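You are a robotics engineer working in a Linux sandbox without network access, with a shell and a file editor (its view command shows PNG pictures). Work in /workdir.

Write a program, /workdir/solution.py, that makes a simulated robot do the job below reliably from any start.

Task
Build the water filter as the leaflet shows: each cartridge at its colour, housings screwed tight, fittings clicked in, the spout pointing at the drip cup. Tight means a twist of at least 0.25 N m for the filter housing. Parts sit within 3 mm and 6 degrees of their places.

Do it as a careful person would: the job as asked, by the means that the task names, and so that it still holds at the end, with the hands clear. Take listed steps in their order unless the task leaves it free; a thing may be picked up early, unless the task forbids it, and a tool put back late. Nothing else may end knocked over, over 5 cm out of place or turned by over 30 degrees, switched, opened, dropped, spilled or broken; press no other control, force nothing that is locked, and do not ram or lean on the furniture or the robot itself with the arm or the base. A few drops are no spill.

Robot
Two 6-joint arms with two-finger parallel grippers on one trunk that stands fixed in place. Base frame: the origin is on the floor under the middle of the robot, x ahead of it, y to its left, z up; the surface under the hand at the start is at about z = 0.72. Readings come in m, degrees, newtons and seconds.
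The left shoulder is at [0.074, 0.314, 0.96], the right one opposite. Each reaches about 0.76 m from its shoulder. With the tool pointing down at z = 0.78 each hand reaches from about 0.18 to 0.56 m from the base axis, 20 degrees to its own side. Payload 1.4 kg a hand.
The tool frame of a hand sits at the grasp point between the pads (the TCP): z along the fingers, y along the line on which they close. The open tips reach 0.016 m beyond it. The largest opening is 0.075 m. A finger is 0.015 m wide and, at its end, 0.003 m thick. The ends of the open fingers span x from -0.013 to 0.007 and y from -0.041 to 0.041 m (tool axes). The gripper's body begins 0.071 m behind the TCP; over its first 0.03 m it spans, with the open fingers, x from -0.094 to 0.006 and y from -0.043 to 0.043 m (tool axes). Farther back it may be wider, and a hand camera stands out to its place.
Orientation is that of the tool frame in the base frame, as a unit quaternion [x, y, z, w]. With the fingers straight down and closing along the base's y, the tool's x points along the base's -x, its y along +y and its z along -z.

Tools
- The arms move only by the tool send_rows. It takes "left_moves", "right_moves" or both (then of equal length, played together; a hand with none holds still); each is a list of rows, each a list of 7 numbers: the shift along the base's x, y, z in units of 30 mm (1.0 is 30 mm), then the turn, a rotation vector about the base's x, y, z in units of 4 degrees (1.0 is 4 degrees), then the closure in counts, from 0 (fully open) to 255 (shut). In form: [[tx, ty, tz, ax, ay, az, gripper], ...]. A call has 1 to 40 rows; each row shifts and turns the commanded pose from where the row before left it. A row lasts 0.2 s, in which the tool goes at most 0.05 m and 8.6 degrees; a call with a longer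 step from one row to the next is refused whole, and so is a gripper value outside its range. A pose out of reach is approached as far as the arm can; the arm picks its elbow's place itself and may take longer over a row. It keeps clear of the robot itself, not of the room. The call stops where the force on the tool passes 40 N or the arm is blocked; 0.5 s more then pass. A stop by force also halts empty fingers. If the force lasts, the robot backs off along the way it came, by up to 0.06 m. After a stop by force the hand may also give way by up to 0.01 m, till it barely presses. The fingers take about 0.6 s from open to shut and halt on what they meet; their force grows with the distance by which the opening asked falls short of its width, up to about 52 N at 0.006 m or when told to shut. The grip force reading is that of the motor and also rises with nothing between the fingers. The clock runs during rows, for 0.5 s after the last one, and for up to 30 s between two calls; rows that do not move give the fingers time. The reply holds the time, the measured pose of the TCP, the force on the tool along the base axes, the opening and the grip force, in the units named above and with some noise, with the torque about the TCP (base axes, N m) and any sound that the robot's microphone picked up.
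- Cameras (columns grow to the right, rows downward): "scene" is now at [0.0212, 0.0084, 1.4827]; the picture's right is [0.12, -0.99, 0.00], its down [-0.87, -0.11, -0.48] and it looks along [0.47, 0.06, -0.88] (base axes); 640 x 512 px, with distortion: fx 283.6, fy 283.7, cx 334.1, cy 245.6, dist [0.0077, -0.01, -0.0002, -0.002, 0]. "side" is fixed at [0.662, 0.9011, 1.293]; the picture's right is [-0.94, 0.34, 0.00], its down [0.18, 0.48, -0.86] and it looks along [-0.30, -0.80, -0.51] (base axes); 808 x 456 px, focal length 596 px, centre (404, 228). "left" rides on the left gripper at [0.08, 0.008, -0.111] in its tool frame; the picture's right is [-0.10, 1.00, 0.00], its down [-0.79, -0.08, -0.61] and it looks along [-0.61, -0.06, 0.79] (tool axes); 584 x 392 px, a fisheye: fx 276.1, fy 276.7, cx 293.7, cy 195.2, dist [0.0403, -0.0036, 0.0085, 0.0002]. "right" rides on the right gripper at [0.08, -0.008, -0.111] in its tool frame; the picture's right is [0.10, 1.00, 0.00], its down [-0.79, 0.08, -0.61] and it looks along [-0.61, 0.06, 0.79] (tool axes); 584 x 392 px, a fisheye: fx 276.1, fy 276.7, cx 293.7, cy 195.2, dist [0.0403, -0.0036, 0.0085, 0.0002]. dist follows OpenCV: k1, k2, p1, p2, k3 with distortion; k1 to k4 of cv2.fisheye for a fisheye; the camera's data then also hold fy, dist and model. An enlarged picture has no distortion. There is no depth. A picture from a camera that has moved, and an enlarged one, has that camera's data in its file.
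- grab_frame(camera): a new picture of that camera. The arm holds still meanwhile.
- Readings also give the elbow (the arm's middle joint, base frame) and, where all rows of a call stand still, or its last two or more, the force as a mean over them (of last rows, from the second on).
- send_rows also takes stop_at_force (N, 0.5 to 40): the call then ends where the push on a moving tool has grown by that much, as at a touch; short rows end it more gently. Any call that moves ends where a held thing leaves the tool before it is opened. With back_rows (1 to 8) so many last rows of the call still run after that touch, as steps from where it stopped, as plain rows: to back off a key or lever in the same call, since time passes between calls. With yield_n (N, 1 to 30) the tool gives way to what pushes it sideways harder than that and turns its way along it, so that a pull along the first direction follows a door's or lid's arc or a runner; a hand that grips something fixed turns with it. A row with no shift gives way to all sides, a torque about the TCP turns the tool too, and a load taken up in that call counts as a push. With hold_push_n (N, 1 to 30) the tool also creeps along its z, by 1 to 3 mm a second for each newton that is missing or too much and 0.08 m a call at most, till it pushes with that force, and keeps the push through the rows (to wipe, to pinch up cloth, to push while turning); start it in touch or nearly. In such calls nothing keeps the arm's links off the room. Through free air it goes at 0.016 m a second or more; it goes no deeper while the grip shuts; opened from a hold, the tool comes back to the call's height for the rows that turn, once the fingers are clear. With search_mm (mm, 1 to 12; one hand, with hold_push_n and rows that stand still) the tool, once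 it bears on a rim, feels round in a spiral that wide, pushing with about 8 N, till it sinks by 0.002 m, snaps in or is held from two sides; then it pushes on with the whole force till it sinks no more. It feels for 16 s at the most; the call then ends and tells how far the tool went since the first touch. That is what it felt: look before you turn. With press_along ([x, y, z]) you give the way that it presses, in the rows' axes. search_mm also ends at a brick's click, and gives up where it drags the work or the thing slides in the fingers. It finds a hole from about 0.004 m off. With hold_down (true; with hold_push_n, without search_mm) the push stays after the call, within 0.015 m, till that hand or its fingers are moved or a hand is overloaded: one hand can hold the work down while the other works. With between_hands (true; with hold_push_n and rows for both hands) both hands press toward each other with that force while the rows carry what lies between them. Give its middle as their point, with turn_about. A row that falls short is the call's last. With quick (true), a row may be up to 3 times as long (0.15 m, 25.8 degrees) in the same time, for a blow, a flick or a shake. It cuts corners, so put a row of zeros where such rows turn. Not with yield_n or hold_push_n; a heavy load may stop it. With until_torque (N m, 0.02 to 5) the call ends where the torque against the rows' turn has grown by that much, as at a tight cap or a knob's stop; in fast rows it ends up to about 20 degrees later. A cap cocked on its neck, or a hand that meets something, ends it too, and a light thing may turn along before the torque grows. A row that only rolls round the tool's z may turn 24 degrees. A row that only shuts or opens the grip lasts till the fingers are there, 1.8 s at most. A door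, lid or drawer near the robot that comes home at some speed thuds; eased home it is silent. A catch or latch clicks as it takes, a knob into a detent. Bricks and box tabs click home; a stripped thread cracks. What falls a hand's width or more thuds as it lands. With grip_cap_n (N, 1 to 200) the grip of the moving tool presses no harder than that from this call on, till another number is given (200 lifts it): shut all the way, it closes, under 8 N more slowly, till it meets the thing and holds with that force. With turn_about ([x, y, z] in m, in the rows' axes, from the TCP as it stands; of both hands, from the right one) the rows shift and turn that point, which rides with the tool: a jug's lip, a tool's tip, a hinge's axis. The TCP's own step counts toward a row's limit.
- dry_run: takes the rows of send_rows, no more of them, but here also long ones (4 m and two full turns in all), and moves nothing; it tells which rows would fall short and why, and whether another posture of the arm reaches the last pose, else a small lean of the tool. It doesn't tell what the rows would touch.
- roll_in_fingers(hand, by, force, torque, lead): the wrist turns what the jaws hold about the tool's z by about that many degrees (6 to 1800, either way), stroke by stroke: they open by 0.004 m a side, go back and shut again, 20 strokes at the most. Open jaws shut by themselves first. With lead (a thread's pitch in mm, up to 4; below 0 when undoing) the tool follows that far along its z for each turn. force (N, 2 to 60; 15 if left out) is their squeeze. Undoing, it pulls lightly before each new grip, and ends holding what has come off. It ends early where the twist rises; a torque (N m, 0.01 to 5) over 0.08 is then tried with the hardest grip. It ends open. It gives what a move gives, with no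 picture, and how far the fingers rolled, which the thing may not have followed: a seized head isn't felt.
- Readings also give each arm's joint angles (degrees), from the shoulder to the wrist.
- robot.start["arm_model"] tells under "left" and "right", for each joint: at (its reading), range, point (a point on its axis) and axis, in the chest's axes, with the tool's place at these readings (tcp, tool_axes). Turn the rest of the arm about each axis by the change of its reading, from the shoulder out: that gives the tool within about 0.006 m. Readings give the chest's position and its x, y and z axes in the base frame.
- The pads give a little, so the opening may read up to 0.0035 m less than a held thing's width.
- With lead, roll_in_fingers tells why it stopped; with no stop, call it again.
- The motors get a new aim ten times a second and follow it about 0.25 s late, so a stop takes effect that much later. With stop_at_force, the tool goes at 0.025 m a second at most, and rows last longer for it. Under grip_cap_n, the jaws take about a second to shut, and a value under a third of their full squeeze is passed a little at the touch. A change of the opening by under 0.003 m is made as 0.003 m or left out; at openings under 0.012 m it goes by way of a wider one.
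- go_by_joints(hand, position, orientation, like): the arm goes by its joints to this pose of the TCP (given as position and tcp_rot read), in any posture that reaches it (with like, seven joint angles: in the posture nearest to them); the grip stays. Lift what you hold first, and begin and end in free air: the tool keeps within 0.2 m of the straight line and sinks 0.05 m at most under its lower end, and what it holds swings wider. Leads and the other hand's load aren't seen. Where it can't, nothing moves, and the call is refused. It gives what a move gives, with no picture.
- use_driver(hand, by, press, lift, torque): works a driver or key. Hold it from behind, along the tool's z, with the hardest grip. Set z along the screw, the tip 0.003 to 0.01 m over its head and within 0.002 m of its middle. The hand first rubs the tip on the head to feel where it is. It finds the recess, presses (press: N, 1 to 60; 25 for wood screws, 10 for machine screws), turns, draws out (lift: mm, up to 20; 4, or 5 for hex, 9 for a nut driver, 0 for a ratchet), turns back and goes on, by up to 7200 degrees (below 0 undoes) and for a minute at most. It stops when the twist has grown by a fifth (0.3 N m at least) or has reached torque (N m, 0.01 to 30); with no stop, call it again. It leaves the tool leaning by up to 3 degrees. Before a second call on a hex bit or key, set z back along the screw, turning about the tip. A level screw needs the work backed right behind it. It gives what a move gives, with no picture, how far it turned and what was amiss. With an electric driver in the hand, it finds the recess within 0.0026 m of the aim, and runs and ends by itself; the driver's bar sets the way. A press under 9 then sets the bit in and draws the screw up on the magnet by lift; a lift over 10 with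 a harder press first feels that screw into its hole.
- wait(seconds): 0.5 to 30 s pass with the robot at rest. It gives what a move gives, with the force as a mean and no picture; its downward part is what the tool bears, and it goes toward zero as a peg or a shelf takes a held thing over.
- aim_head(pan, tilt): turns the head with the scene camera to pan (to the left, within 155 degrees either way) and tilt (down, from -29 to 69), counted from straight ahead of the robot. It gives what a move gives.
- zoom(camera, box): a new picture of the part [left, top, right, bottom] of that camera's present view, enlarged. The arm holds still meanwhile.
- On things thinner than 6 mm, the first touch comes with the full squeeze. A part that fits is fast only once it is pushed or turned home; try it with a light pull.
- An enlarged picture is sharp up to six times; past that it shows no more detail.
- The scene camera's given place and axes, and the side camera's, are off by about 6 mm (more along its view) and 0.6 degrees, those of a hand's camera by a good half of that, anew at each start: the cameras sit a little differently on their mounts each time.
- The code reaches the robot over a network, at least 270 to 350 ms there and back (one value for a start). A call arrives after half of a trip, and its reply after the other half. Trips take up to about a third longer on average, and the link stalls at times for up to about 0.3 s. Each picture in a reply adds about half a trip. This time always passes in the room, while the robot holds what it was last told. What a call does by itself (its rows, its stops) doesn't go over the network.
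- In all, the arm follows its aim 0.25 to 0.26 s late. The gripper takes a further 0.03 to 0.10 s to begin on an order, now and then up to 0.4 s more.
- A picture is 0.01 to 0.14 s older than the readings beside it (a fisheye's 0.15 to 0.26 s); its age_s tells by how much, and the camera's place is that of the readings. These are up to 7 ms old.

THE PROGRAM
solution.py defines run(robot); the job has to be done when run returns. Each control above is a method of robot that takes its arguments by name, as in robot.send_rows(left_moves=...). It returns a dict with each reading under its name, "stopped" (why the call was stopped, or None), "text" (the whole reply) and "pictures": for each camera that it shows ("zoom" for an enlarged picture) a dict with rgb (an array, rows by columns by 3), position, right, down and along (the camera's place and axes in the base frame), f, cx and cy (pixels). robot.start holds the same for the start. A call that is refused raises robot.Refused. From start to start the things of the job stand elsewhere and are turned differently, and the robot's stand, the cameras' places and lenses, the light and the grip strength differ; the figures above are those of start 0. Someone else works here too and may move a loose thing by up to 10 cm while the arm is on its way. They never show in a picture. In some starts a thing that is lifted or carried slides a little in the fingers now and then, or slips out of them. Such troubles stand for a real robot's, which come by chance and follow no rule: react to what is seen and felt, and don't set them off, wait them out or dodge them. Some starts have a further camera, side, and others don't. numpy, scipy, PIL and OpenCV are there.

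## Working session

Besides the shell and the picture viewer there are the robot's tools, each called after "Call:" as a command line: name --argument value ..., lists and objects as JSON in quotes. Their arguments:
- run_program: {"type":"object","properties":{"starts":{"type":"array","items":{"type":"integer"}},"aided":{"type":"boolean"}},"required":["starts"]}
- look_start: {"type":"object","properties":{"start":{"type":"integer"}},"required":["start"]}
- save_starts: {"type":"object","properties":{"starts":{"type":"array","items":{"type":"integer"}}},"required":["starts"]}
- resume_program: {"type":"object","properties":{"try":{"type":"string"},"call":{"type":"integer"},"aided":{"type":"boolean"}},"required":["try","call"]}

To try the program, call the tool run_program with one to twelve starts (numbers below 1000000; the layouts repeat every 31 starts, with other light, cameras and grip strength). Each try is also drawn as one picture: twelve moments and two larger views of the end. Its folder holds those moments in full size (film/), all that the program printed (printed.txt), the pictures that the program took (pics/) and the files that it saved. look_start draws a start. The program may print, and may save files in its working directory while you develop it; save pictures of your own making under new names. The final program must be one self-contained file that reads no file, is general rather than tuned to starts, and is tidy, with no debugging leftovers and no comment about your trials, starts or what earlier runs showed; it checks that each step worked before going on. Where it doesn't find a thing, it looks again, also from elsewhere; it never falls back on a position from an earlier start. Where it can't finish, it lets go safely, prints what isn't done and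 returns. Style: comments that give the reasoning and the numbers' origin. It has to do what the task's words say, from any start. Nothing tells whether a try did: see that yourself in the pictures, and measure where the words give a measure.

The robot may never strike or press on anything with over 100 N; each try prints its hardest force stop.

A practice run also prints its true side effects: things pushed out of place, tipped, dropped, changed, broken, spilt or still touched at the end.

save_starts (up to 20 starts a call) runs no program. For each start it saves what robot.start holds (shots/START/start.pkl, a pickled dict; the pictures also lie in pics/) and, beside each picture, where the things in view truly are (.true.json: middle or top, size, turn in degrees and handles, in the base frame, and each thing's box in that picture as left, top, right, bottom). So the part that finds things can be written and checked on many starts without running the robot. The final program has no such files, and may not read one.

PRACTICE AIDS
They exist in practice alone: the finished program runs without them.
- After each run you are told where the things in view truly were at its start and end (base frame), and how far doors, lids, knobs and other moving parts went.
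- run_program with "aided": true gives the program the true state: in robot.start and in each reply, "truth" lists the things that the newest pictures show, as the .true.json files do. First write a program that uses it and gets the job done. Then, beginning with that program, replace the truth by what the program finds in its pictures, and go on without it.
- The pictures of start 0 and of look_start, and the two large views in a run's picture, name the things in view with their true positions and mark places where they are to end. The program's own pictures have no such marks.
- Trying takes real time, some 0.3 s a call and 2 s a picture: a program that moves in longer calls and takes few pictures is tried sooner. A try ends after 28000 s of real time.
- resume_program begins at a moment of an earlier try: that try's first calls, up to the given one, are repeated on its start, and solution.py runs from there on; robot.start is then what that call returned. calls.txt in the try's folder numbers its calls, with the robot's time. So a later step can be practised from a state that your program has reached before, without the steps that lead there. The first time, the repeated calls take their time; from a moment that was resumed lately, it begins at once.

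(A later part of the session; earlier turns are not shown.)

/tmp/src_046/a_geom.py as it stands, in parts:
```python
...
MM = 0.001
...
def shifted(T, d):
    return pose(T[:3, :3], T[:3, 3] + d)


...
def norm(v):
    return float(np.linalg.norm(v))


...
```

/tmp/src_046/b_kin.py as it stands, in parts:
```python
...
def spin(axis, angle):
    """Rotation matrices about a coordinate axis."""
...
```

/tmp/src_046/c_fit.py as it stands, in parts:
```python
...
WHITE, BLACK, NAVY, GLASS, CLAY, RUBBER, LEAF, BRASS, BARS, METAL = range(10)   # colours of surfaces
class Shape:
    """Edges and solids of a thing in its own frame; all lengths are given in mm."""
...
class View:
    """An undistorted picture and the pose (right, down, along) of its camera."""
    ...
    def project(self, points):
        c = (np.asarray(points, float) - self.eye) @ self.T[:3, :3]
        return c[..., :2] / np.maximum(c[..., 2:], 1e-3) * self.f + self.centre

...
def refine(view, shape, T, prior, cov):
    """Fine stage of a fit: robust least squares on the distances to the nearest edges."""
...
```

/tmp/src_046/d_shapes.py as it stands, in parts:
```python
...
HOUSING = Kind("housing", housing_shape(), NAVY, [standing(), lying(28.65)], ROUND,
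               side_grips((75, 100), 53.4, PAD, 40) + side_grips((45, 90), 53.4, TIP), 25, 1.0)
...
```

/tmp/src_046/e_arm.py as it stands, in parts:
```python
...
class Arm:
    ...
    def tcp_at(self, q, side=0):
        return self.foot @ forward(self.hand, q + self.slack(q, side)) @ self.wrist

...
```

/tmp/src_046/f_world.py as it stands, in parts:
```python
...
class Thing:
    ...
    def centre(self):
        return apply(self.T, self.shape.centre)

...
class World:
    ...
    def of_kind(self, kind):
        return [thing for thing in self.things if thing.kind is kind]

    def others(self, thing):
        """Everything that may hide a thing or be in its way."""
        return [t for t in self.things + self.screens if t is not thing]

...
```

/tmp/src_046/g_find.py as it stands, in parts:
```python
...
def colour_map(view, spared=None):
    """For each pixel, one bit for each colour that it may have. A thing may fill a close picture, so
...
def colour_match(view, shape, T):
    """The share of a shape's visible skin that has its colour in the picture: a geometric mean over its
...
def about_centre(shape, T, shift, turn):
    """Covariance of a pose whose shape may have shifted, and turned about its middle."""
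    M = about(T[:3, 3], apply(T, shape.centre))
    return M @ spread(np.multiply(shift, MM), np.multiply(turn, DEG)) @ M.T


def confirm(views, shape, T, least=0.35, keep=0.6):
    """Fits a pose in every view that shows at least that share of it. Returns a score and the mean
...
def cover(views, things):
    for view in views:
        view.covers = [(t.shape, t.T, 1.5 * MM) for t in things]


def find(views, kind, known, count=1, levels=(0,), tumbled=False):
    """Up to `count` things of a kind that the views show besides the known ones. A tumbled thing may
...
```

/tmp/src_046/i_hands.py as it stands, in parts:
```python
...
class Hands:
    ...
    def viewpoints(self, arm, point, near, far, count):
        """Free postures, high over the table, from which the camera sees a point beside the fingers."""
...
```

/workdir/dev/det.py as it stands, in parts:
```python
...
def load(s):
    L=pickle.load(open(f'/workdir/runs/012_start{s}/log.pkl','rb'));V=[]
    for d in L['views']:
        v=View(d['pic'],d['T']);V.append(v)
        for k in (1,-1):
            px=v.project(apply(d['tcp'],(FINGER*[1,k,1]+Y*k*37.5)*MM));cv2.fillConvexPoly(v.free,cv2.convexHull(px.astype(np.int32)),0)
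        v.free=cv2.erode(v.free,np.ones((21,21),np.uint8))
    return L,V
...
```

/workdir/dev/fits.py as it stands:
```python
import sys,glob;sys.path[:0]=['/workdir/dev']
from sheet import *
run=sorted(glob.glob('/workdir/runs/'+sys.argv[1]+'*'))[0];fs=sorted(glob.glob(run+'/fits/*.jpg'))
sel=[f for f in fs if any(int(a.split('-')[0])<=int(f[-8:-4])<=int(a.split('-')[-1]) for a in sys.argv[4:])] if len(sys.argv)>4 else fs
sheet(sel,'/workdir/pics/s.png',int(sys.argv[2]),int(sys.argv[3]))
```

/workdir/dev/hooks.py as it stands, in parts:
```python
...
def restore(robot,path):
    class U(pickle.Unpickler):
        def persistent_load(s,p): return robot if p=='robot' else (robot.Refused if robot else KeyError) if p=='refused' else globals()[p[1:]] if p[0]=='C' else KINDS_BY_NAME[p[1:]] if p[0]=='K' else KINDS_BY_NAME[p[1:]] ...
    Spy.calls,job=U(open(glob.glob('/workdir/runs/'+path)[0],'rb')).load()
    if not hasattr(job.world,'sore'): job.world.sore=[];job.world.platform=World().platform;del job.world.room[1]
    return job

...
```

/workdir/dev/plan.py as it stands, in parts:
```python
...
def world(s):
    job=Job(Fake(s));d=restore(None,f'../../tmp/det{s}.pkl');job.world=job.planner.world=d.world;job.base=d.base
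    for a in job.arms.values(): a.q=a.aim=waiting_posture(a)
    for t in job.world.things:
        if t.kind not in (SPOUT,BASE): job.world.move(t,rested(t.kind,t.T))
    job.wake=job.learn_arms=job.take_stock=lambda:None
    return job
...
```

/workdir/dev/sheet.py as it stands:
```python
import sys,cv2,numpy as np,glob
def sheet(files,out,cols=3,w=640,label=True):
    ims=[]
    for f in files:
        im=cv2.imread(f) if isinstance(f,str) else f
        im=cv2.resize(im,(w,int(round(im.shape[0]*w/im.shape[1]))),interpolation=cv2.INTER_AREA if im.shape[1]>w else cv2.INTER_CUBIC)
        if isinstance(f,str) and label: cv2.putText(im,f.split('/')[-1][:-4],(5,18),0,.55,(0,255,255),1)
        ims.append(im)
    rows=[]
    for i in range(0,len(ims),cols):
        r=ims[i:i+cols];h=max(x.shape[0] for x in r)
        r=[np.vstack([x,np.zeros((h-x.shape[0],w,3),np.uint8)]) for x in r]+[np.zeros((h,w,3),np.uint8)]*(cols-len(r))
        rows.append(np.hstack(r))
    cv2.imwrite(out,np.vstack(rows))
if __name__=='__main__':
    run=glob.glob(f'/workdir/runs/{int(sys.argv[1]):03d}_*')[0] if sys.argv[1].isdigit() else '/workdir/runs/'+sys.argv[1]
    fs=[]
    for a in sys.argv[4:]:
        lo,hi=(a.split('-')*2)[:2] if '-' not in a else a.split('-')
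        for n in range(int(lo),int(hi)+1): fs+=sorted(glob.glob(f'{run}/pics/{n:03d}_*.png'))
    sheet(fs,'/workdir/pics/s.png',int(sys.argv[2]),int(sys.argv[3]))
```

```bash
cd /workdir && cat src/g_find.py
```

```text
from f_world import *

# ----------------------------------------------------------------------------------------------
# Finding things in pictures: patches of colour suggest poses, and edges confirm them
# ----------------------------------------------------------------------------------------------
# Hue (the angle of log R/G and log B/G, taken against the table's grey) and its tolerance.
HUES = {NAVY: (136, 35), CLAY: (-45, 20), RUBBER: (-5, 18), LEAF: (-132, 30), BRASS: (-80, 14)}
FOUND, SURE = 0.55, 0.88    # scores from which a thing counts as found, and no better pose is sought


def colour_map(view, spared=None):
    """For each pixel, one bit for each colour that it may have. A thing may fill a close picture, so
    its pixels can be spared when the table's grey is taken."""
    if view.colours is None:
        log, plain = cv2.GaussianBlur(view.log, (0, 0), 1), view.free.copy()
        if spared is not None:
            cv2.fillConvexPoly(plain, cv2.convexHull(spared.astype(np.int32)), 0)
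        pixels = np.mgrid[4:view.size[0]:8, 4:view.size[1]:8].reshape(2, -1).T
        x, y, _ = view.at_height(pixels, TABLE).T
        on_table = (x > 0.2) & (x < 0.6) & (y > -0.45) & (y < 0.6) & (plain[pixels[:, 1], pixels[:, 0]] > 0)
        log = log - np.median(log[tuple(pixels[on_table | (on_table.sum() < 200), ::-1].T)], 0)
        red, blue, light = log[..., 0] - log[..., 1], log[..., 2] - log[..., 1], log.mean(2)
        hue, vivid = np.arctan2(blue, red), np.hypot(red, blue) > 0.22
        masks = {colour: vivid & (np.abs(wrap(hue - centre * DEG)) < tolerance * DEG)
                 for colour, (centre, tolerance) in HUES.items()}
        stripes = np.abs(light - cv2.GaussianBlur(light, (0, 0), 3))
        masks.update({WHITE: ~vivid & (light > 0), BLACK: ~vivid & (light < -0.5), GLASS: blue - red > 0.06,
                      BARS: cv2.blur(np.minimum(stripes, 0.15) * ~vivid, (21, 21)) > 0.05})
        view.colours = sum(mask.astype(np.uint16) << colour for colour, mask in masks.items()) * view.free
    return view.colours


def colour_match(view, shape, T):
    """The share of a shape's visible skin that has its colour in the picture: a geometric mean over its
    colours, so that one which is missing tells."""
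    skin, eye = shape.skin, apply(inv(T), view.eye)
    skin = skin[((eye - skin[:, :3]) * skin[:, 3:6]).sum(1) > 0]
    skin = skin[~shape.hides(eye, skin[:, :3], -MM, glass=True)]
    points = apply(T, skin[:, :3])
    shown = view.shows(points)
    if not shown.any():
        return 1.0
    u, v = view.project(points[shown]).round().astype(int).T
    colours, seen = skin[shown, 6].astype(int), colour_map(view, view.project(points))[v, u]
    shares = np.array([(seen[colours == c] >> c & 1).mean() for c in set(colours) - {METAL}])
    return max(0.0, float(np.exp(np.log(shares + 0.03).mean()) - 0.03)) if len(shares) else 1.0


def likeness(views, shape, T):
    """A quick measure of how well a pose suits the edges in some pictures, forgiving a few pixels."""
    outlines = [outline for outline in (Outline(view, shape, T, most=80) for view in views) if outline.count >= 8]
    steps = np.concatenate([outline.steps(outline.pixels[:, None], 2)[:, 0] for outline in outlines] + [np.zeros(5)])
    return float((steps / (steps + 2 * HALF_STEP)).mean())


def headings(kind, rest):
    """Turns about the vertical that look different, so close that no edge moves more than 10 mm."""
    upright = abs(rest[2, 2]) > 0.99
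    if upright and kind.round:
        return np.zeros(1)
    period = 2 * np.pi / (len(kind.turns) if upright else 1)
    reach = np.ptp(apply(rest, kind.shape.corners)[:, :2], axis=0).max() * 0.7
    return np.linspace(0, period, max(12, int(period * reach / 0.010)), endpoint=False)


def guesses(view, kind, known=(), levels=(0,)):
    """For each patch of a kind's colour and each of its rests, on the table or at some level (mm) above
    it, the poses that would explain the patch."""
    mask = (colour_map(view) >> kind.colour & 1).astype(np.uint8)
    for thing in known:
        points = apply(thing.T, thing.shape.skin[thing.shape.skin[:, 6] == kind.colour, :3])
        if len(points) and np.all((points - view.eye) @ view.T[:3, 2] > 0.03):
            hull = cv2.convexHull(view.project(points).astype(np.int32))
            cv2.polylines(cv2.fillConvexPoly(mask, hull, 0), [hull], True, 0, 5)
    mask = cv2.morphologyEx(cv2.morphologyEx(mask, cv2.MORPH_CLOSE, np.ones((5, 5))), cv2.MORPH_OPEN, np.ones((3, 3)))
    skin = kind.shape.skin[kind.shape.skin[:, 6] == kind.colour]
    for contour in cv2.findContours(mask, cv2.RETR_EXTERNAL, cv2.CHAIN_APPROX_SIMPLE)[0]:
        patch = cv2.moments(cv2.convexHull(contour))
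        if patch["m00"] < 100:
            continue
        centre = np.array([patch["m10"], patch["m01"]]) / patch["m00"]
        for rest in [standing(level) @ rest for level in levels for rest in kind.rests]:
            middle = apply(rest, skin[:, :3]).mean(0)
            place = view.at_height(centre, TABLE + middle[2])
            if not (0.12 < place[0] < 0.8 and -0.56 < place[1] < 0.62 and view.shows(place[None])[0]):
                continue
            group = []
            for R in spin(2, headings(kind, rest)):
                T = pose(R, place - R @ middle) @ rest
                area = cv2.contourArea(cv2.convexHull(view.project(apply(T, skin[:, :3])).astype(np.float32)))
                if 0.3 * area < patch["m00"] < 4 * area:
                    group.append(T)
            yield group


def rested(kind, T):
    """A pose set square on the table or the rack, unless it is too far from that to be a reading's error."""
    for rest in kind.rests:
        axis, centre = T[:3, 2], apply(T, kind.shape.centre)
        square = unit(axis * [1, 1, 0]) * norm(rest[:2, 2]) + Z * rest[2, 2]
        if axis @ square > np.cos(6 * DEG):
            level = turned(T, swing(axis, square), centre)
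            for height in TABLE + rest[2, 3] + np.array([0, RACK_TOP]) * MM:
                if abs(height - level[2, 3]) < 5.5 * MM:
                    return shifted(level, Z * (height - level[2, 3]))
    return T


def about_centre(shape, T, shift, turn):
    """Covariance of a pose whose shape may have shifted, and turned about its middle."""
    M = about(T[:3, 3], apply(T, shape.centre))
    return M @ spread(np.multiply(shift, MM), np.multiply(turn, DEG)) @ M.T


def confirm(views, shape, T, least=0.35, keep=0.6):
    """Fits a pose in every view that shows at least that share of it. Returns a score and the mean
    pose. Unknown things may stand in the way, so only the better views are kept."""
    cov, results = about_centre(shape, T, [3, 3, 1.5], [2, 2, 3]), []
    for view in views:
        found = refine(view, shape, T, T, cov)
        if found.share > least and found.count >= 15:
            results.append((found.support * colour_match(view, shape, found.T) ** 0.5, found))
    results = sorted(results, key=lambda result: -result[0])[:max(2, int(keep * len(results)))]
    if not results:
        return 0.0, T
    weights = [score ** 4 * inv(found.cov + cov / 9) + 1e-6 * np.eye(6) for score, found in results]
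    nudge = np.linalg.solve(sum(weights), sum(w @ difference(found.T, T) for w, (_, found) in zip(weights, results)))
    return np.mean([score for score, _ in results]) - 0.1 / len(results) ** 2, nudged(T, nudge)


def best_of(view, shape, group, doubt=0.0):
    """The best fit that starts from the likeliest poses of a group."""
    group = sorted(group, key=lambda T: -likeness([view], shape, T) - 0.5 * colour_match(view, shape, T))[:2]
    return max((fit(view, shape, T, about_centre(shape, T, [5, 5, 1], [1, 1, 8]) + doubt) for T in group),
               key=lambda found: found.support)


def cover(views, things):
    for view in views:
        view.covers = [(t.shape, t.T, 1.5 * MM) for t in things]


def find(views, kind, known, count=1, levels=(0,), tumbled=False):
    """Up to `count` things of a kind that the views show besides the known ones. A tumbled thing may
    lie on others at any slant."""
    cover(views, known)
    finds = []

    def taken(T, things):
        skin = kind.shape.skin
        points, patch = apply(T, skin[::3, :3]), skin[skin[:, 6] == kind.colour, :3].mean(0)
        return any(norm(t.centre - apply(T, kind.shape.centre)) < 15 * MM
                   or t.kind is kind and norm(apply(t.T, patch) - apply(T, patch)) < 15 * MM
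                   or np.mean(t.shape.distance(apply(inv(t.T), points)) < -3 * MM) > 0.15 for t in things)

    def better_than(least):
        things = []
        for score, thing in sorted(finds, key=lambda f: -f[0]):
            if score > least and not taken(thing.T, things):
                things.append(thing)
        return things[:count]

    for view in views:
        for group in filter(None, guesses(view, kind, known + better_than(SURE), levels)):
            sure = better_than(SURE)
            if len(sure) < count:
                found = best_of(view, kind.shape, group, about_centre(kind.shape, group[0], [4, 4, 7], 13) * tumbled)
                if found.support > 0.45 and not taken(found.T, known + sure):
                    score, T = max((confirm(views, kind.shape, T) for T in both_ways(kind, found.T)), key=lambda f: f[0])
                    finds.append((score, Thing(kind, rested(kind, T))))
                    note("find", kind.name, score, finds[-1][1].centre, T[:3, 2])
    return better_than(FOUND)


def find_among(views, kind, known, group, least=0.35):
    """The thing near the one of some rough poses that suits all views best; None if none does."""
    cover(views, known)
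    finds = []
    for T in sorted(group, key=lambda T: -likeness(views, kind.shape, T))[:8]:
        finds.append(confirm(views, kind.shape, confirm(views, kind.shape, T, least)[1], least, 1))
    score, T = max(finds, key=lambda f: f[0], default=(0, np.eye(4)))
    note("among", kind.name, score, T[:3, 3], heading(T[:3, 0]) / DEG, [(round(float(s), 2), round(heading(T[:3, 0]) / DEG)) for s, T in finds])
    return Thing(kind, rested(kind, T)) if score > FOUND else None
```

```bash
cd /workdir && ./n 046_start29 0 240 | grep -E "find housing|find knob|base at|TROUBLE|cal " | cut -c1-120 | head -50; python3 dev/fits.py 046_start29 4 400 1011 1017 1027 1112 1117 1400 1626 1609 2>&1 | tail -1;  ./n 046_start29 1626 1750 | grep -E "find|among" | cut -c1-140 | head
```

```text
#11 cal 0.94 n 465 [-0.1 -1.2 -0.2 -0.1 0.1 0]
#13 cal 0.92 n 458 [2.5 4.3 -2.9 0.2 -0.5 -0.2]
#15 cal 0.92 n 500 [1.1 -1.4 0 0 -0.2 -0.1]
#17 cal 0.94 n 502 [-0.2 0.1 -0.8 0.1 0.1 -0.1]
#19 cal 0.94 n 483 [0.2 -0.3 0.7 0 -0.1 0.1]
#21 cal 0.95 n 487 [-0.6 -0.3 0.7 -0.1 0 0]
#23 cal 0.94 n 521 [-0.7 -0.3 -0.1 0 0 0]
#27 cal 0.94 n 437 [-4.8 -1.3 -10.2 0.9 2.8 -0.1]
#29 cal 0.94 n 485 [-4.3 2.3 -4 0.6 1.2 -0.3]
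#31 cal 0.91 n 518 [-0.7 -0.2 -1.1 -0.1 -0.1 0]
#33 cal 0.91 n 504 [0 -0.2 0.4 0 -0.1 0.1]
#35 cal 0.88 n 527 [1.3 0.1 0.1 0.1 0 0.1]
#37 cal 0.95 n 490 [-0.4 0.3 0.5 0.1 0.1 0]
#39 cal 0.90 n 482 [-0.4 0.9 0.3 0.1 -0.1 0.1]
#41 cal 0.92 n 499 [0.1 -0.3 0.7 0 -0.2 -0.1]
#41 base at [492.1 31.2 720.7] -91.86 [-14.3 9 0 0 0 13.8]
#122 TROUBLE take_stock the pose is out of reach
#236 TROUBLE take_stock not found: housing
```

View /workdir/pics/s.png

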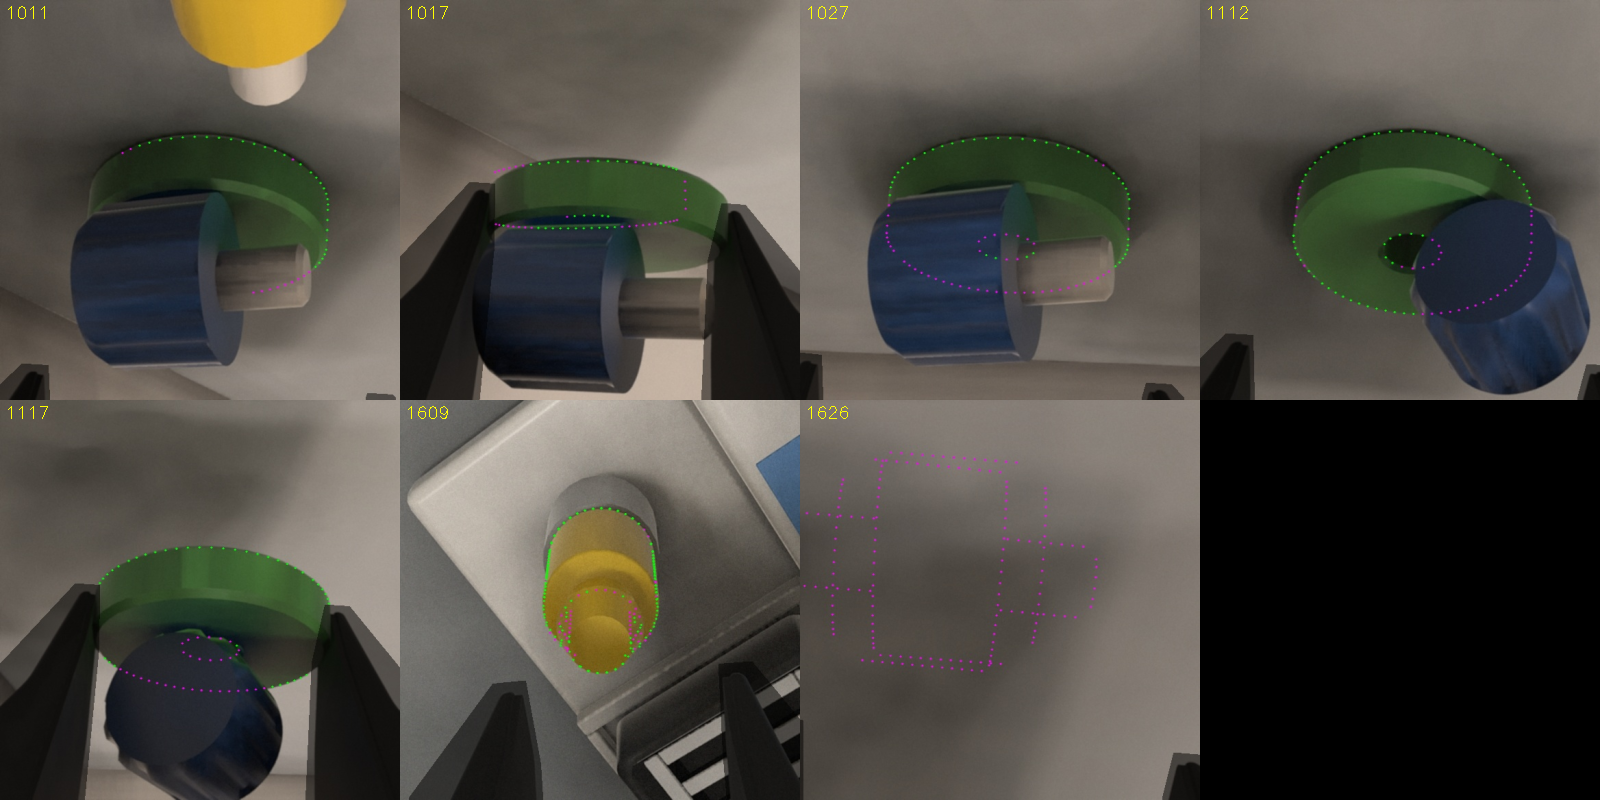

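```bash
cd /workdir && grep -E "find (housing|knob)" runs/046_start29/notes.txt | awk '{k=$1} k=="#79"||k=="#114"||k=="#794"||k=="#1672"' | cut -c1-110 | head -70; cat > dev/x35.py <<'E'
import sys;sys.path[:0]=['/workdir/dev']
from off import *
np.set_printoptions(precision=3,suppress=True,linewidth=200)
job=restore(None,sys.argv[1]+'/ck/'+sys.argv[2]+'.pkl')
for t in job.world.things: print(t.kind.name,t.centre,t.T[:3,2])
E
python3 dev/x35.py 046_start29 0794 | grep -E "hous|knob|disc|nipp"
```

```text
#79 117s find housing 0.78 [0.44 0.31 0.78] [-0.02  0.    1.  ]
#79 117s find housing 0.17 [0.46 0.33 0.75] [0.37 0.93 0.02]
#79 117s find housing 0.68 [0.44 0.3  0.78] [-0.01 -0.02  1.  ]
#79 117s find housing 0.75 [0.44 0.31 0.78] [-0.03  0.    1.  ]
#79 117s find housing 0.24 [0.47 0.33 0.75] [0.84 0.55 0.02]
#79 117s find housing 0.91 [0.32 0.3  0.78] [-0.01 -0.02  1.  ]
#79 117s find housing 0.75 [0.44 0.31 0.78] [-0.05  0.02  1.  ]
#79 117s find housing 0.21 [0.48 0.3  0.75] [ 1.   -0.09 -0.02]
#79 117s find housing 0.8 [0.44 0.31 0.78] [-0.02  0.01  1.  ]
#79 117s find housing 0.77 [0.44 0.31 0.78] [-0.03  0.01  1.  ]
#79 117s find knob 0.15 [0.53 0.37 0.73] [-0.85  0.52  0.03]
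#79 117s find knob 0.11 [0.48 0.29 0.73] [-0.8   0.6   0.01]
#79 117s find knob 0.79 [ 0.35 -0.42  0.73] [-0.32 -0.95 -0.03]
#79 117s find knob 0.79 [ 0.35 -0.42  0.73] [-0.31 -0.95 -0.03]
#79 117s find knob 0.46 [ 0.35 -0.42  0.72] [0.04 0.12 0.99]
#79 117s find knob 0.79 [ 0.35 -0.41  0.73] [-0.31 -0.95 -0.03]
#79 117s find knob 0.65 [ 0.35 -0.43  0.73] [-0.35 -0.94  0.02]
#79 117s find knob 0.75 [ 0.35 -0.42  0.73] [-0.35 -0.94  0.01]
#79 117s find knob 0.47 [ 0.35 -0.42  0.72] [0.05 0.11 0.99]
#114 188s find housing 0.15 [0.47 0.32 0.75] [-0.9  -0.43  0.01]
#114 188s find housing 0.09 [0.54 0.28 0.75] [ 0.87 -0.5  -0.04]
#114 188s find housing 0.07 [0.53 0.28 0.76] [ 0.89 -0.44 -0.07]
#114 188s find housing 0.22 [0.46 0.35 0.74] [-0.91  0.32  0.27]
#114 188s find housing 0.17 [0.46 0.32 0.75] [-0.87 -0.49  0.01]
#114 188s find housing 0.17 [0.47 0.32 0.75] [-0.92 -0.39 -0.03]
#114 188s find housing 0.16 [0.46 0.31 0.76] [-0.87 -0.49  0.08]
#114 188s find housing 0.18 [0.46 0.35 0.75] [-0.82  0.56  0.09]
#114 188s find housing 0.17 [0.49 0.32 0.74] [-0.41 -0.38  0.83]
#114 188s find housing 0.15 [0.45 0.28 0.78] [-0.76 -0.59  0.26]
#114 188s find housing 0.15 [0.47 0.32 0.75] [-0.9  -0.43  0.01]
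#114 188s find housing 0.09 [0.54 0.28 0.75] [ 0.87 -0.5  -0.04]
#114 188s find housing 0.07 [0.53 0.28 0.76] [ 0.89 -0.44 -0.07]
#114 188s find housing 0.22 [0.46 0.35 0.74] [-0.91  0.32  0.27]
#114 188s find housing 0.17 [0.46 0.32 0.75] [-0.87 -0.49  0.01]
#114 188s find housing 0.17 [0.47 0.32 0.75] [-0.92 -0.39 -0.03]
#114 188s find housing 0.16 [0.46 0.31 0.76] [-0.87 -0.49  0.08]
#114 188s find housing 0.18 [0.46 0.35 0.75] [-0.82  0.56  0.09]
#114 188s find housing 0.17 [0.49 0.32 0.74] [-0.41 -0.38  0.83]
#114 188s find housing 0.15 [0.45 0.28 0.78] [-0.76 -0.59  0.26]
#114 188s find housing 0.15 [0.47 0.32 0.75] [-0.9  -0.43  0.01]
#114 188s find housing 0.09 [0.54 0.28 0.75] [ 0.87 -0.5  -0.04]
#114 188s find housing 0.07 [0.53 0.28 0.76] [ 0.89 -0.44 -0.07]
#114 188s find housing 0.22 [0.46 0.35 0.74] [-0.91  0.32  0.27]
#114 188s find housing 0.17 [0.46 0.32 0.75] [-0.87 -0.49  0.01]
#114 188s find housing 0.17 [0.47 0.32 0.75] [-0.92 -0.39 -0.03]
#114 188s find housing 0.16 [0.46 0.31 0.76] [-0.87 -0.49  0.08]
#114 188s find housing 0.18 [0.46 0.35 0.75] [-0.82  0.56  0.09]
#114 188s find housing 0.17 [0.49 0.32 0.74] [-0.41 -0.38  0.83]
#114 188s find housing 0.15 [0.45 0.28 0.78] [-0.76 -0.59  0.26]
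#794 1350s find housing 0.32 [0.45 0.28 0.75] [-0.67 -0.74 -0.01]
#794 1350s find housing 0.18 [0.52 0.29 0.75] [ 0.79 -0.6  -0.07]
#794 1350s find housing 0.3 [0.44 0.3  0.75] [-0.91 -0.42  0.02]
#794 1350s find housing 0.58 [0.53 0.36 0.75] [ 0.75  0.67 -0.02]
#794 1350s find housing 0.15 [0.51 0.3  0.75] [ 0.52 -0.85 -0.02]
#794 1350s find housing 0.19 [0.49 0.28 0.75] [-0.22 -0.98  0.03]
#1672 3431s find knob 0.76 [0.6  0.03 0.73] [-1.    0.09  0.02]
#1672 3431s find knob 0.33 [0.6  0.03 0.73] [-0.97 -0.22  0.01]
housing [0.317 0.302 0.784] [-0. -0.  1.]
housing [0.443 0.306 0.784] [-0.  0.  1.]
spacer disc [ 0.544 -0.177  0.725] [-0.  0.  1.]
spacer disc [ 0.589 -0.401  0.725] [0. 0. 1.]
knob [ 0.347 -0.415  0.734] [-0.313 -0.95   0.   ]
inlet nipple [ 0.3   -0.375  0.73 ] [-0.891  0.453  0.   ]
spacer disc [ 0.358 -0.421  0.725] [0. 0. 1.]
housing [0.529 0.357 0.749] [0.746 0.666 0.   ]
```

View /workdir/runs/046_start29/film.png

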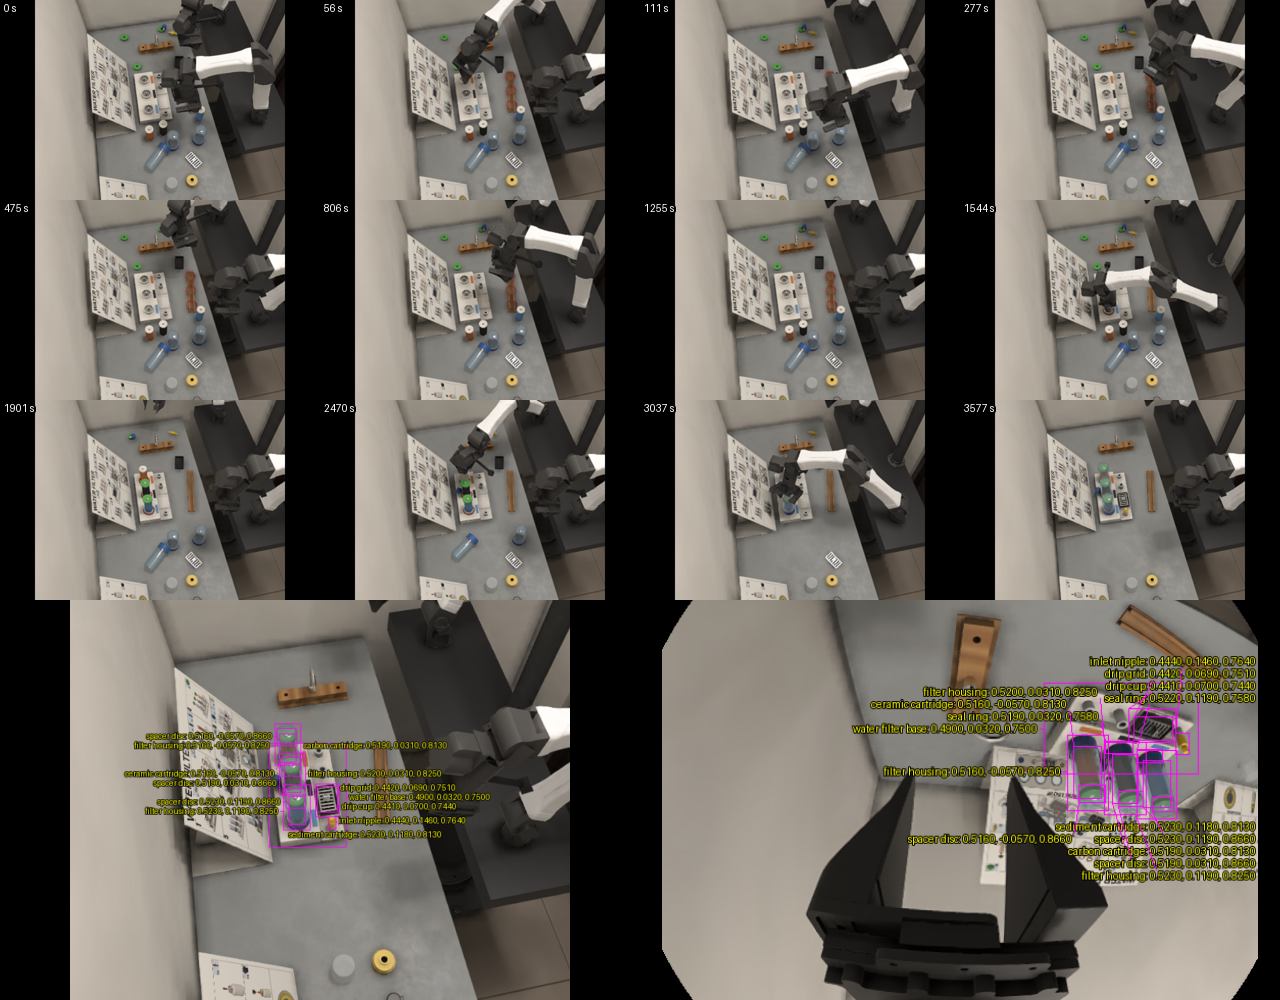

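```bash
cd /workdir && cat dev/det.py; grep -n "def housing_shape" -A16 src/d_shapes.py; sed -n '/    def hides/,/^class View/p' src/c_fit.py | head -60;  sed -n '/    def shows/,/^class Outline/p' src/c_fit.py
```

```text
import sys;sys.path[:0]=['/workdir/dev']
from off import *
import off,time
def load(s):
    L=pickle.load(open(f'/workdir/runs/012_start{s}/log.pkl','rb'));V=[]
    for d in L['views']:
        v=View(d['pic'],d['T']);V.append(v)
        for k in (1,-1):
            px=v.project(apply(d['tcp'],(FINGER*[1,k,1]+Y*k*37.5)*MM));cv2.fillConvexPoly(v.free,cv2.convexHull(px.astype(np.int32)),0)
        v.free=cv2.erode(v.free,np.ones((21,21),np.uint8))
    return L,V
def overlay(V,things,path,sel=None,px=360,cols=5):
    ims=[]
    for v in V if sel is None else [V[i] for i in sel]:
        im=v.rgb[...,::-1].copy()
        for t in things:
            cover([v],[u for u in things if u is not t and u.kind is not TABLE_TOP]);o=Outline(v,t.shape,t.T,most=150)
            for u in o.pixels: cv2.circle(im,tuple(u.round().astype(int).tolist()),2,(0,255,255),-1)
        ims.append(cv2.resize(im,(px,px),interpolation=cv2.INTER_AREA))
    while len(ims)%cols: ims.append(ims[0]*0)
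    cv2.imwrite(path,np.vstack([np.hstack(ims[i:i+cols]) for i in range(0,len(ims),cols)]))

def detect(L,V):
    job=object.__new__(Job);job.world=World();job.base=Thing(BASE,L['base']@BASE.rests[0]);job.world.things.append(job.base)
    job.survey=lambda scatter=0: V if scatter==0 else 1/0
    t0=time.time()
    try: job.take_stock()
    except ZeroDivisionError: print('INCOMPLETE',[kind.name for kind, count in STOCK + [(SPOUT, 1)] if len(job.world.of_kind(kind)) < count],len(job.world.screens))
    return job,time.time()-t0
if __name__=='__main__':
    if len(sys.argv)>2: off.note=lambda *a:a[0]=="find" and .4<a[2]<.65 and print(*a)
    for s in sys.argv[1:]:
        L,V=load(s);job,tt=detect(L,V);err=[];known=job.world.things
        for t in L['truth']:
            d=[apply(k.T,k.shape.centre)-t['centre'] for k in known if k.kind.name in t['name']]
            err.append(round(min(map(norm,d))/MM) if d else None)
        print(s,err,round(tt),'rack',len(job.world.of_kind(RACK)),flush=True)
        overlay(V,known+job.world.screens[:1],f'/tmp/det{s}.jpg')
        job.survey=None
        off._P(open(f'/tmp/det{s}.pkl','wb')).dump((0,job))
75:def housing_shape():
76-    s = Shape(3, 14)
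77-    s.lathe(BLUE, (24.8, 0), (28.65, 0), (28.65, 22.7), (26.7, 22.7))
78-    s.lathe(BLUE, (26.7, 24), (26.7, 110), (26.2, 119), (23.2, 125), (17, 129), (0, 130))
79-    s.rim(24.8, 0, (0, -1), (-1, 0), NONE, BRIGHT, (1, 0))
80-    s.top_rim(28.65, 22.7, 1, NONE, ANY)
81-    s.drum(26.7, 22, 116, GLASS)
82-    s.drum(22, 116, 129, GLASS)
83-    s.pitch, s.clarity = 7, 0.8
84-    s.drum(28.6, 0, 21.8, NAVY, bore=24.8)
85-    return s.close()
86-
87-
88-def cup_shape():
89-    s = Shape(2.5, stretch=(35.1, 20.6))
90-    s.lathe(DARK, (-5, 0), (1.2, 0), (2.55, .36), (3.55, 1.35), (3.9, 2.7), (3.9, 18.7), (3.35, 20), (2.05, 20.55),
91-            (-5, 20.55))
    def hides(self, eye, points, grow, glass=False):
        """Which points lie behind the solids, grown by `grow`, as seen from the eye (own frame)."""
        d = points - eye
        d = np.where(np.abs(d) < 1e-9, 1e-9, d)
        hidden = np.zeros(len(points), bool)
        for low, high in self.boxes:
            t0, t1 = (low - grow - eye) / d, (high + grow - eye) / d
            enter, leave = np.minimum(t0, t1).max(1), np.maximum(t0, t1).min(1)
            hidden |= (enter < leave) & (enter < 1) & (leave > 0)
        a = d[:, 0] ** 2 + d[:, 1] ** 2
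        for x, y, bore, r, z0, z1, opaque in self.drums:
            if not (opaque or glass):
                continue
            hollow = bore > r / 2       # a thin wall counts as the surface along its middle
            ox, oy = eye[0] - x, eye[1] - y
            b = ox * d[:, 0] + oy * d[:, 1]
            square = b * b - a * (ox * ox + oy * oy - ((r + bore) / 2 if hollow else r + grow) ** 2)
            root = np.sqrt(np.maximum(square, 0))
            t0, t1 = (-b - root) / a, (-b + root) / a
            s0, s1 = (z0 - grow - eye[2]) / d[:, 2], (z1 + grow - eye[2]) / d[:, 2]
            s0, s1 = np.maximum(np.minimum(s0, s1), 0), np.minimum(np.maximum(s0, s1), 1)
            if hollow:
                hidden |= (square > 0) & (((t0 > s0) & (t0 < s1)) | ((t1 > s0) & (t1 < s1)))
            else:
                hidden |= (square > 0) & (np.maximum(t0, s0) < np.minimum(t1, s1))
        return hidden

    def seen_from(self, eye):
        """Points, tangents, inner sides and mixes of the edges, and which of them face the eye."""
        rows = self.rows
        toward = unit(eye - rows[:, :3])
        facing = [(toward * rows[:, k:k + 3]).sum(1) for k in (9, 12)]
        both = (facing[0] > 0.12) & (facing[1] > 0.12)
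        one = facing[0] * facing[1] < 0
        mix = np.where(both, rows[:, 16], np.where(one, rows[:, 15], NONE))
        parts = [(rows[:, :3], rows[:, 3:6], rows[:, 6:9], mix)]
        if len(self.flanks):
            centre, axis, r, mix = np.split(self.flanks, [3, 6, 7], axis=1)
            across = eye - centre
            across -= axis * (across * axis).sum(1, keepdims=True)
            cosine = np.minimum(r / np.linalg.norm(across, axis=1, keepdims=True), 1)
            across = unit(across)
            for side in (1, -1):
                out = across * cosine + side * np.cross(axis, across) * np.sqrt(1 - cosine ** 2)
                parts.append((centre + r * out, axis, -out, mix[:, 0]))
        points, tangents, inner, mix = (np.concatenate(c) for c in zip(*parts))
        end_on = np.abs((unit(points - eye) * tangents).sum(1)) > 0.95
        shown = (mix != NONE) & ~end_on & ~self.hides(eye, points, -0.5 * MM, glass=True)
        return points, tangents, inner, mix.astype(int), shown


class View:
    def shows(self, points, margin=2):
        """Which points lie in the picture with nothing known in front of them."""
        u = self.project(points)
        shown = np.all((u > margin) & (u < self.size - 1 - margin), axis=1)
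        shown[shown] = self.free[tuple(np.clip(u[shown], 0, self.size - 1)[:, ::-1].astype(int).T)] > 0
        for shape, T, grow in self.covers:
            back = inv(T)
            shown[shown] = ~shape.hides(apply(back, self.eye), apply(back, points[shown]), grow)
        return shown

    def slope(self, level):
        """Gradients at a level of the image pyramid, scaled to read as the height of a step in 4096ths."""
        if level not in self.slopes:
            image = self.log
            for _ in range(level):
                image = cv2.pyrDown(image)
            image = cv2.GaussianBlur(image, (0, 0), 0.8)
            self.slopes[level] = [cv2.Sobel(image, -1, i, 1 - i, scale=0.4 * 4096).astype(np.int16) for i in (1, 0)]
        return self.slopes[level]


class Outline:
```

```bash
cd /workdir && cat > dev/x36.py <<'E'
import sys;sys.path[:0]=['/workdir/dev']
from off import *
np.set_printoptions(precision=2,suppress=True,linewidth=200)
def views_of(path):
    V=[]
    for r in pickle.load(open('/workdir/runs/'+path,'rb')):
        v=View(r['pic'],r['T']);v.free=np.unpackbits(r['free'])[:v.free.size].reshape(v.free.shape);V.append(v)
    return V
if __name__=='__main__':
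    job=restore(None,'046_start29/ck/0794.pkl');V=views_of('046_start29/survey_0079.pkl')
    h=job.world.of_kind(HOUSING)[2];cover(V,job.world.others(h));ims=[]
    print(confirm(V,h.shape,h.T)[0])
    for i,v in enumerate(V):
        f=refine(v,h.shape,h.T,h.T,about_centre(h.shape,h.T,[3,3,1.5],[2,2,3]))
        if f.share>.3:
            print(i,'sup %.2f share %.2f col %.2f'%(f.support,f.share,colour_match(v,h.shape,f.T)))
            im=v.rgb[...,::-1].copy();m=(colour_map(v)>>GLASS&1).astype(bool);im2=im.copy();im2[m]=(255,0,255);im2[(colour_map(v)>>NAVY&1).astype(bool)]=(0,255,255)
            c=v.project(h.centre[None])[0];M=np.array([[1.4,0,200-1.4*c[0]],[0,1.4,200-1.4*c[1]]])
            ims.append(np.vstack([cv2.warpAffine(x,M,(400,400)) for x in (im,im2)]))
    cv2.imwrite('/workdir/pics/s.png',np.hstack(ims[:4]))
E
python3 dev/x36.py
```

```text
0.4649616148838621
1 sup 0.50 share 0.57 col 0.59
13 sup 0.58 share 0.89 col 0.81
15 sup 0.61 share 0.87 col 0.69
18 sup 0.38 share 0.47 col 0.31
19 sup 0.58 share 0.76 col 0.45
20 sup 0.20 share 0.30 col 0.15
21 sup 0.55 share 0.97 col 0.38
23 sup 0.62 share 0.92 col 0.58
```

View /workdir/pics/s.png

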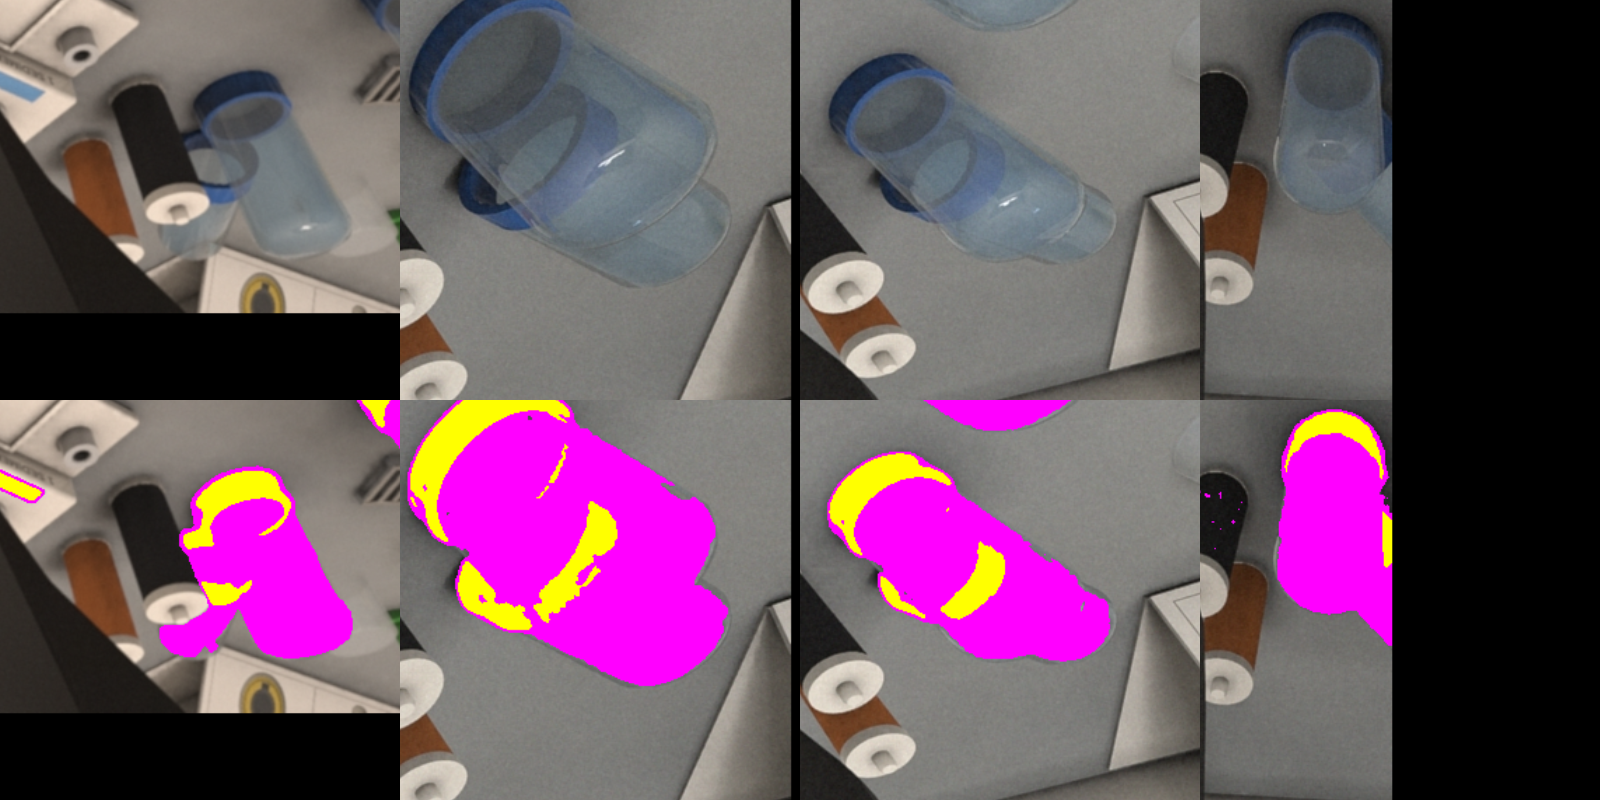

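```bash
cd /workdir && grep -E "find housing" runs/046_start29/notes.txt | sed 's/\[ */[/g' | awk '$5>0.36 && $8+0<0.765' | cut -c1-90 | awk '!s[$5 $6 $7]++' | head -30; cat > dev/x37.py <<'E'
import sys;sys.path[:0]=['/workdir/dev']
from off import *
# camera places that look_from_elsewhere can reach
job=restore(None,'046_start29/ck/0794.pkl');w=job.world
w.room=World().room
arm=job.arms['left'];q=job.viewpoints(arm,np.array([.48,.32,.74]),.22,.36,40)
print(len(q));print(np.array([(arm.tcp_at(x)@arm.mount)[:3,3] for x in q]).round(2).T)
E
python3 dev/x37.py
```

```text
#312 512s find housing 0.45 [0.45 0.29 0.75] [-0.74 -0.67  0.02]
#312 512s find housing 0.46 [0.45 0.29 0.75] [-0.74 -0.67  0.04]
#458 773s find housing 0.4 [0.45 0.28 0.75] [-0.74 -0.67  0.01]
#458 773s find housing 0.41 [0.45 0.28 0.75] [-0.74 -0.67  0.  ]
#531 889s find housing 0.37 [0.44 0.3  0.75] [-0.92 -0.38  0.13]
#642 1082s find housing 0.42 [0.49 0.32 0.76] [-0.48 -0.29  0.83]
#680 1156s find housing 0.37 [0.49 0.33 0.76] [-0.48 -0.13  0.87]
#680 1156s find housing 0.39 [0.49 0.32 0.76] [-0.5  -0.3   0.81]
#680 1156s find housing 0.44 [0.49 0.32 0.75] [-0.59 -0.35  0.73]
#794 1350s find housing 0.58 [0.53 0.36 0.75] [0.75  0.67 -0.02]
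#1401 2819s find housing 0.94 [0.58 0.3  0.75] [0.79  0.61 -0.01]
40
[[0.38 0.34 0.4  0.48 0.39 0.39 0.39 0.32 0.37 0.35 0.52 0.42 0.34 0.37 0.37 0.31 0.49 0.38 0.4  0.43 0.34 0.36 0.44 0.42 0.31 0.45 0.42 0.47 0.32 0.37 0.43 0.39 0.41 0.43 0.34 0.27 0.38 0.37 0.36
  0.37]
 [0.43 0.28 0.19 0.41 0.22 0.2  0.27 0.31 0.34 0.29 0.15 0.44 0.35 0.12 0.33 0.16 0.1  0.28 0.3  0.2  0.38 0.44 0.22 0.41 0.49 0.24 0.52 0.43 0.21 0.35 0.3  0.42 0.25 0.51 0.41 0.37 0.44 0.27 0.28
  0.38]
 [1.01 1.04 1.01 1.02 1.02 1.04 1.04 1.05 1.04 0.99 0.97 1.07 1.06 1.   1.02 1.   0.96 1.05 1.08 1.01 0.97 1.01 1.02 1.08 0.93 1.06 1.01 1.06 0.99 1.07 1.04 1.02 1.02 0.98 0.97 1.01 1.01 1.01 1.01
  1.02]]
```

```bash
cd /workdir && cat > dev/x38.py <<'E'
import sys;sys.path[:0]=['/workdir/dev']
from off import *
import off,time
from x36 import views_of
job=restore(None,'046_start29/ck/0794.pkl');h=job.world.of_kind(HOUSING)[2];known=job.world.others(h)
_h=Shape.hides
_g=off.guesses
def g2(view,kind,known=(),levels=(0,)):
    for group in _g(view,kind,known,levels):
        yield [shifted(T,d) for T in group for d in [np.zeros(3),*(spin(2,np.arange(6)*np.pi/3)@X*0.016)]]
for glass in (0,1):
  Shape.hides=(lambda s,e,p,g,glass=False:_h(s,e,p,g,True)) if glass else _h
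  for sv in ('0079','0160','0198'):
    V=views_of('046_start29/survey_%s.pkl'%sv);cover(V,known);print('glass',glass,sv,'true score %.2f'%confirm(V,h.shape,h.T)[0])
    for jit in (0,1):
        off.guesses=g2 if jit else _g;L=[];off.note=lambda *a:L.append(a);t0=time.time()
        f=off.find(V,HOUSING,known,1)
        L.sort(key=lambda a:-a[2]);print('   jit',jit,'%.0fs'%(time.time()-t0),[(round(a[2],2),round(norm(a[3]-h.centre)/MM)) for a in L[:4]],flush=True)
E
python3 dev/x38.py | sed 's/np.float64//g'
```

```text
glass 0 0079 true score 0.46
   jit 0 2s []
   jit 1 7s [((0.46), 1), ((0.19), 95)]
glass 0 0160 true score 0.49
   jit 0 2s [((0.04), 66)]
   jit 1 7s [((0.51), 1), ((0.49), 1), ((0.22), 96)]
glass 0 0198 true score 0.45
   jit 0 2s []
   jit 1 5s [((0.07), 54)]
glass 1 0079 true score 0.75
   jit 0 2s [((0.26), 51), ((0.18), 92), ((0.12), 16)]
   jit 1 3s [((0.21), 51), ((0.18), 94)]
glass 1 0160 true score 0.78
   jit 0 2s [((0.19), 93), ((0.18), 87)]
   jit 1 3s [((0.18), 94), ((0.11), 38), ((-0.09), 80)]
glass 1 0198 true score 0.75
   jit 0 1s [((0.1), 41)]
   jit 1 2s [((0.04), 52)]
```

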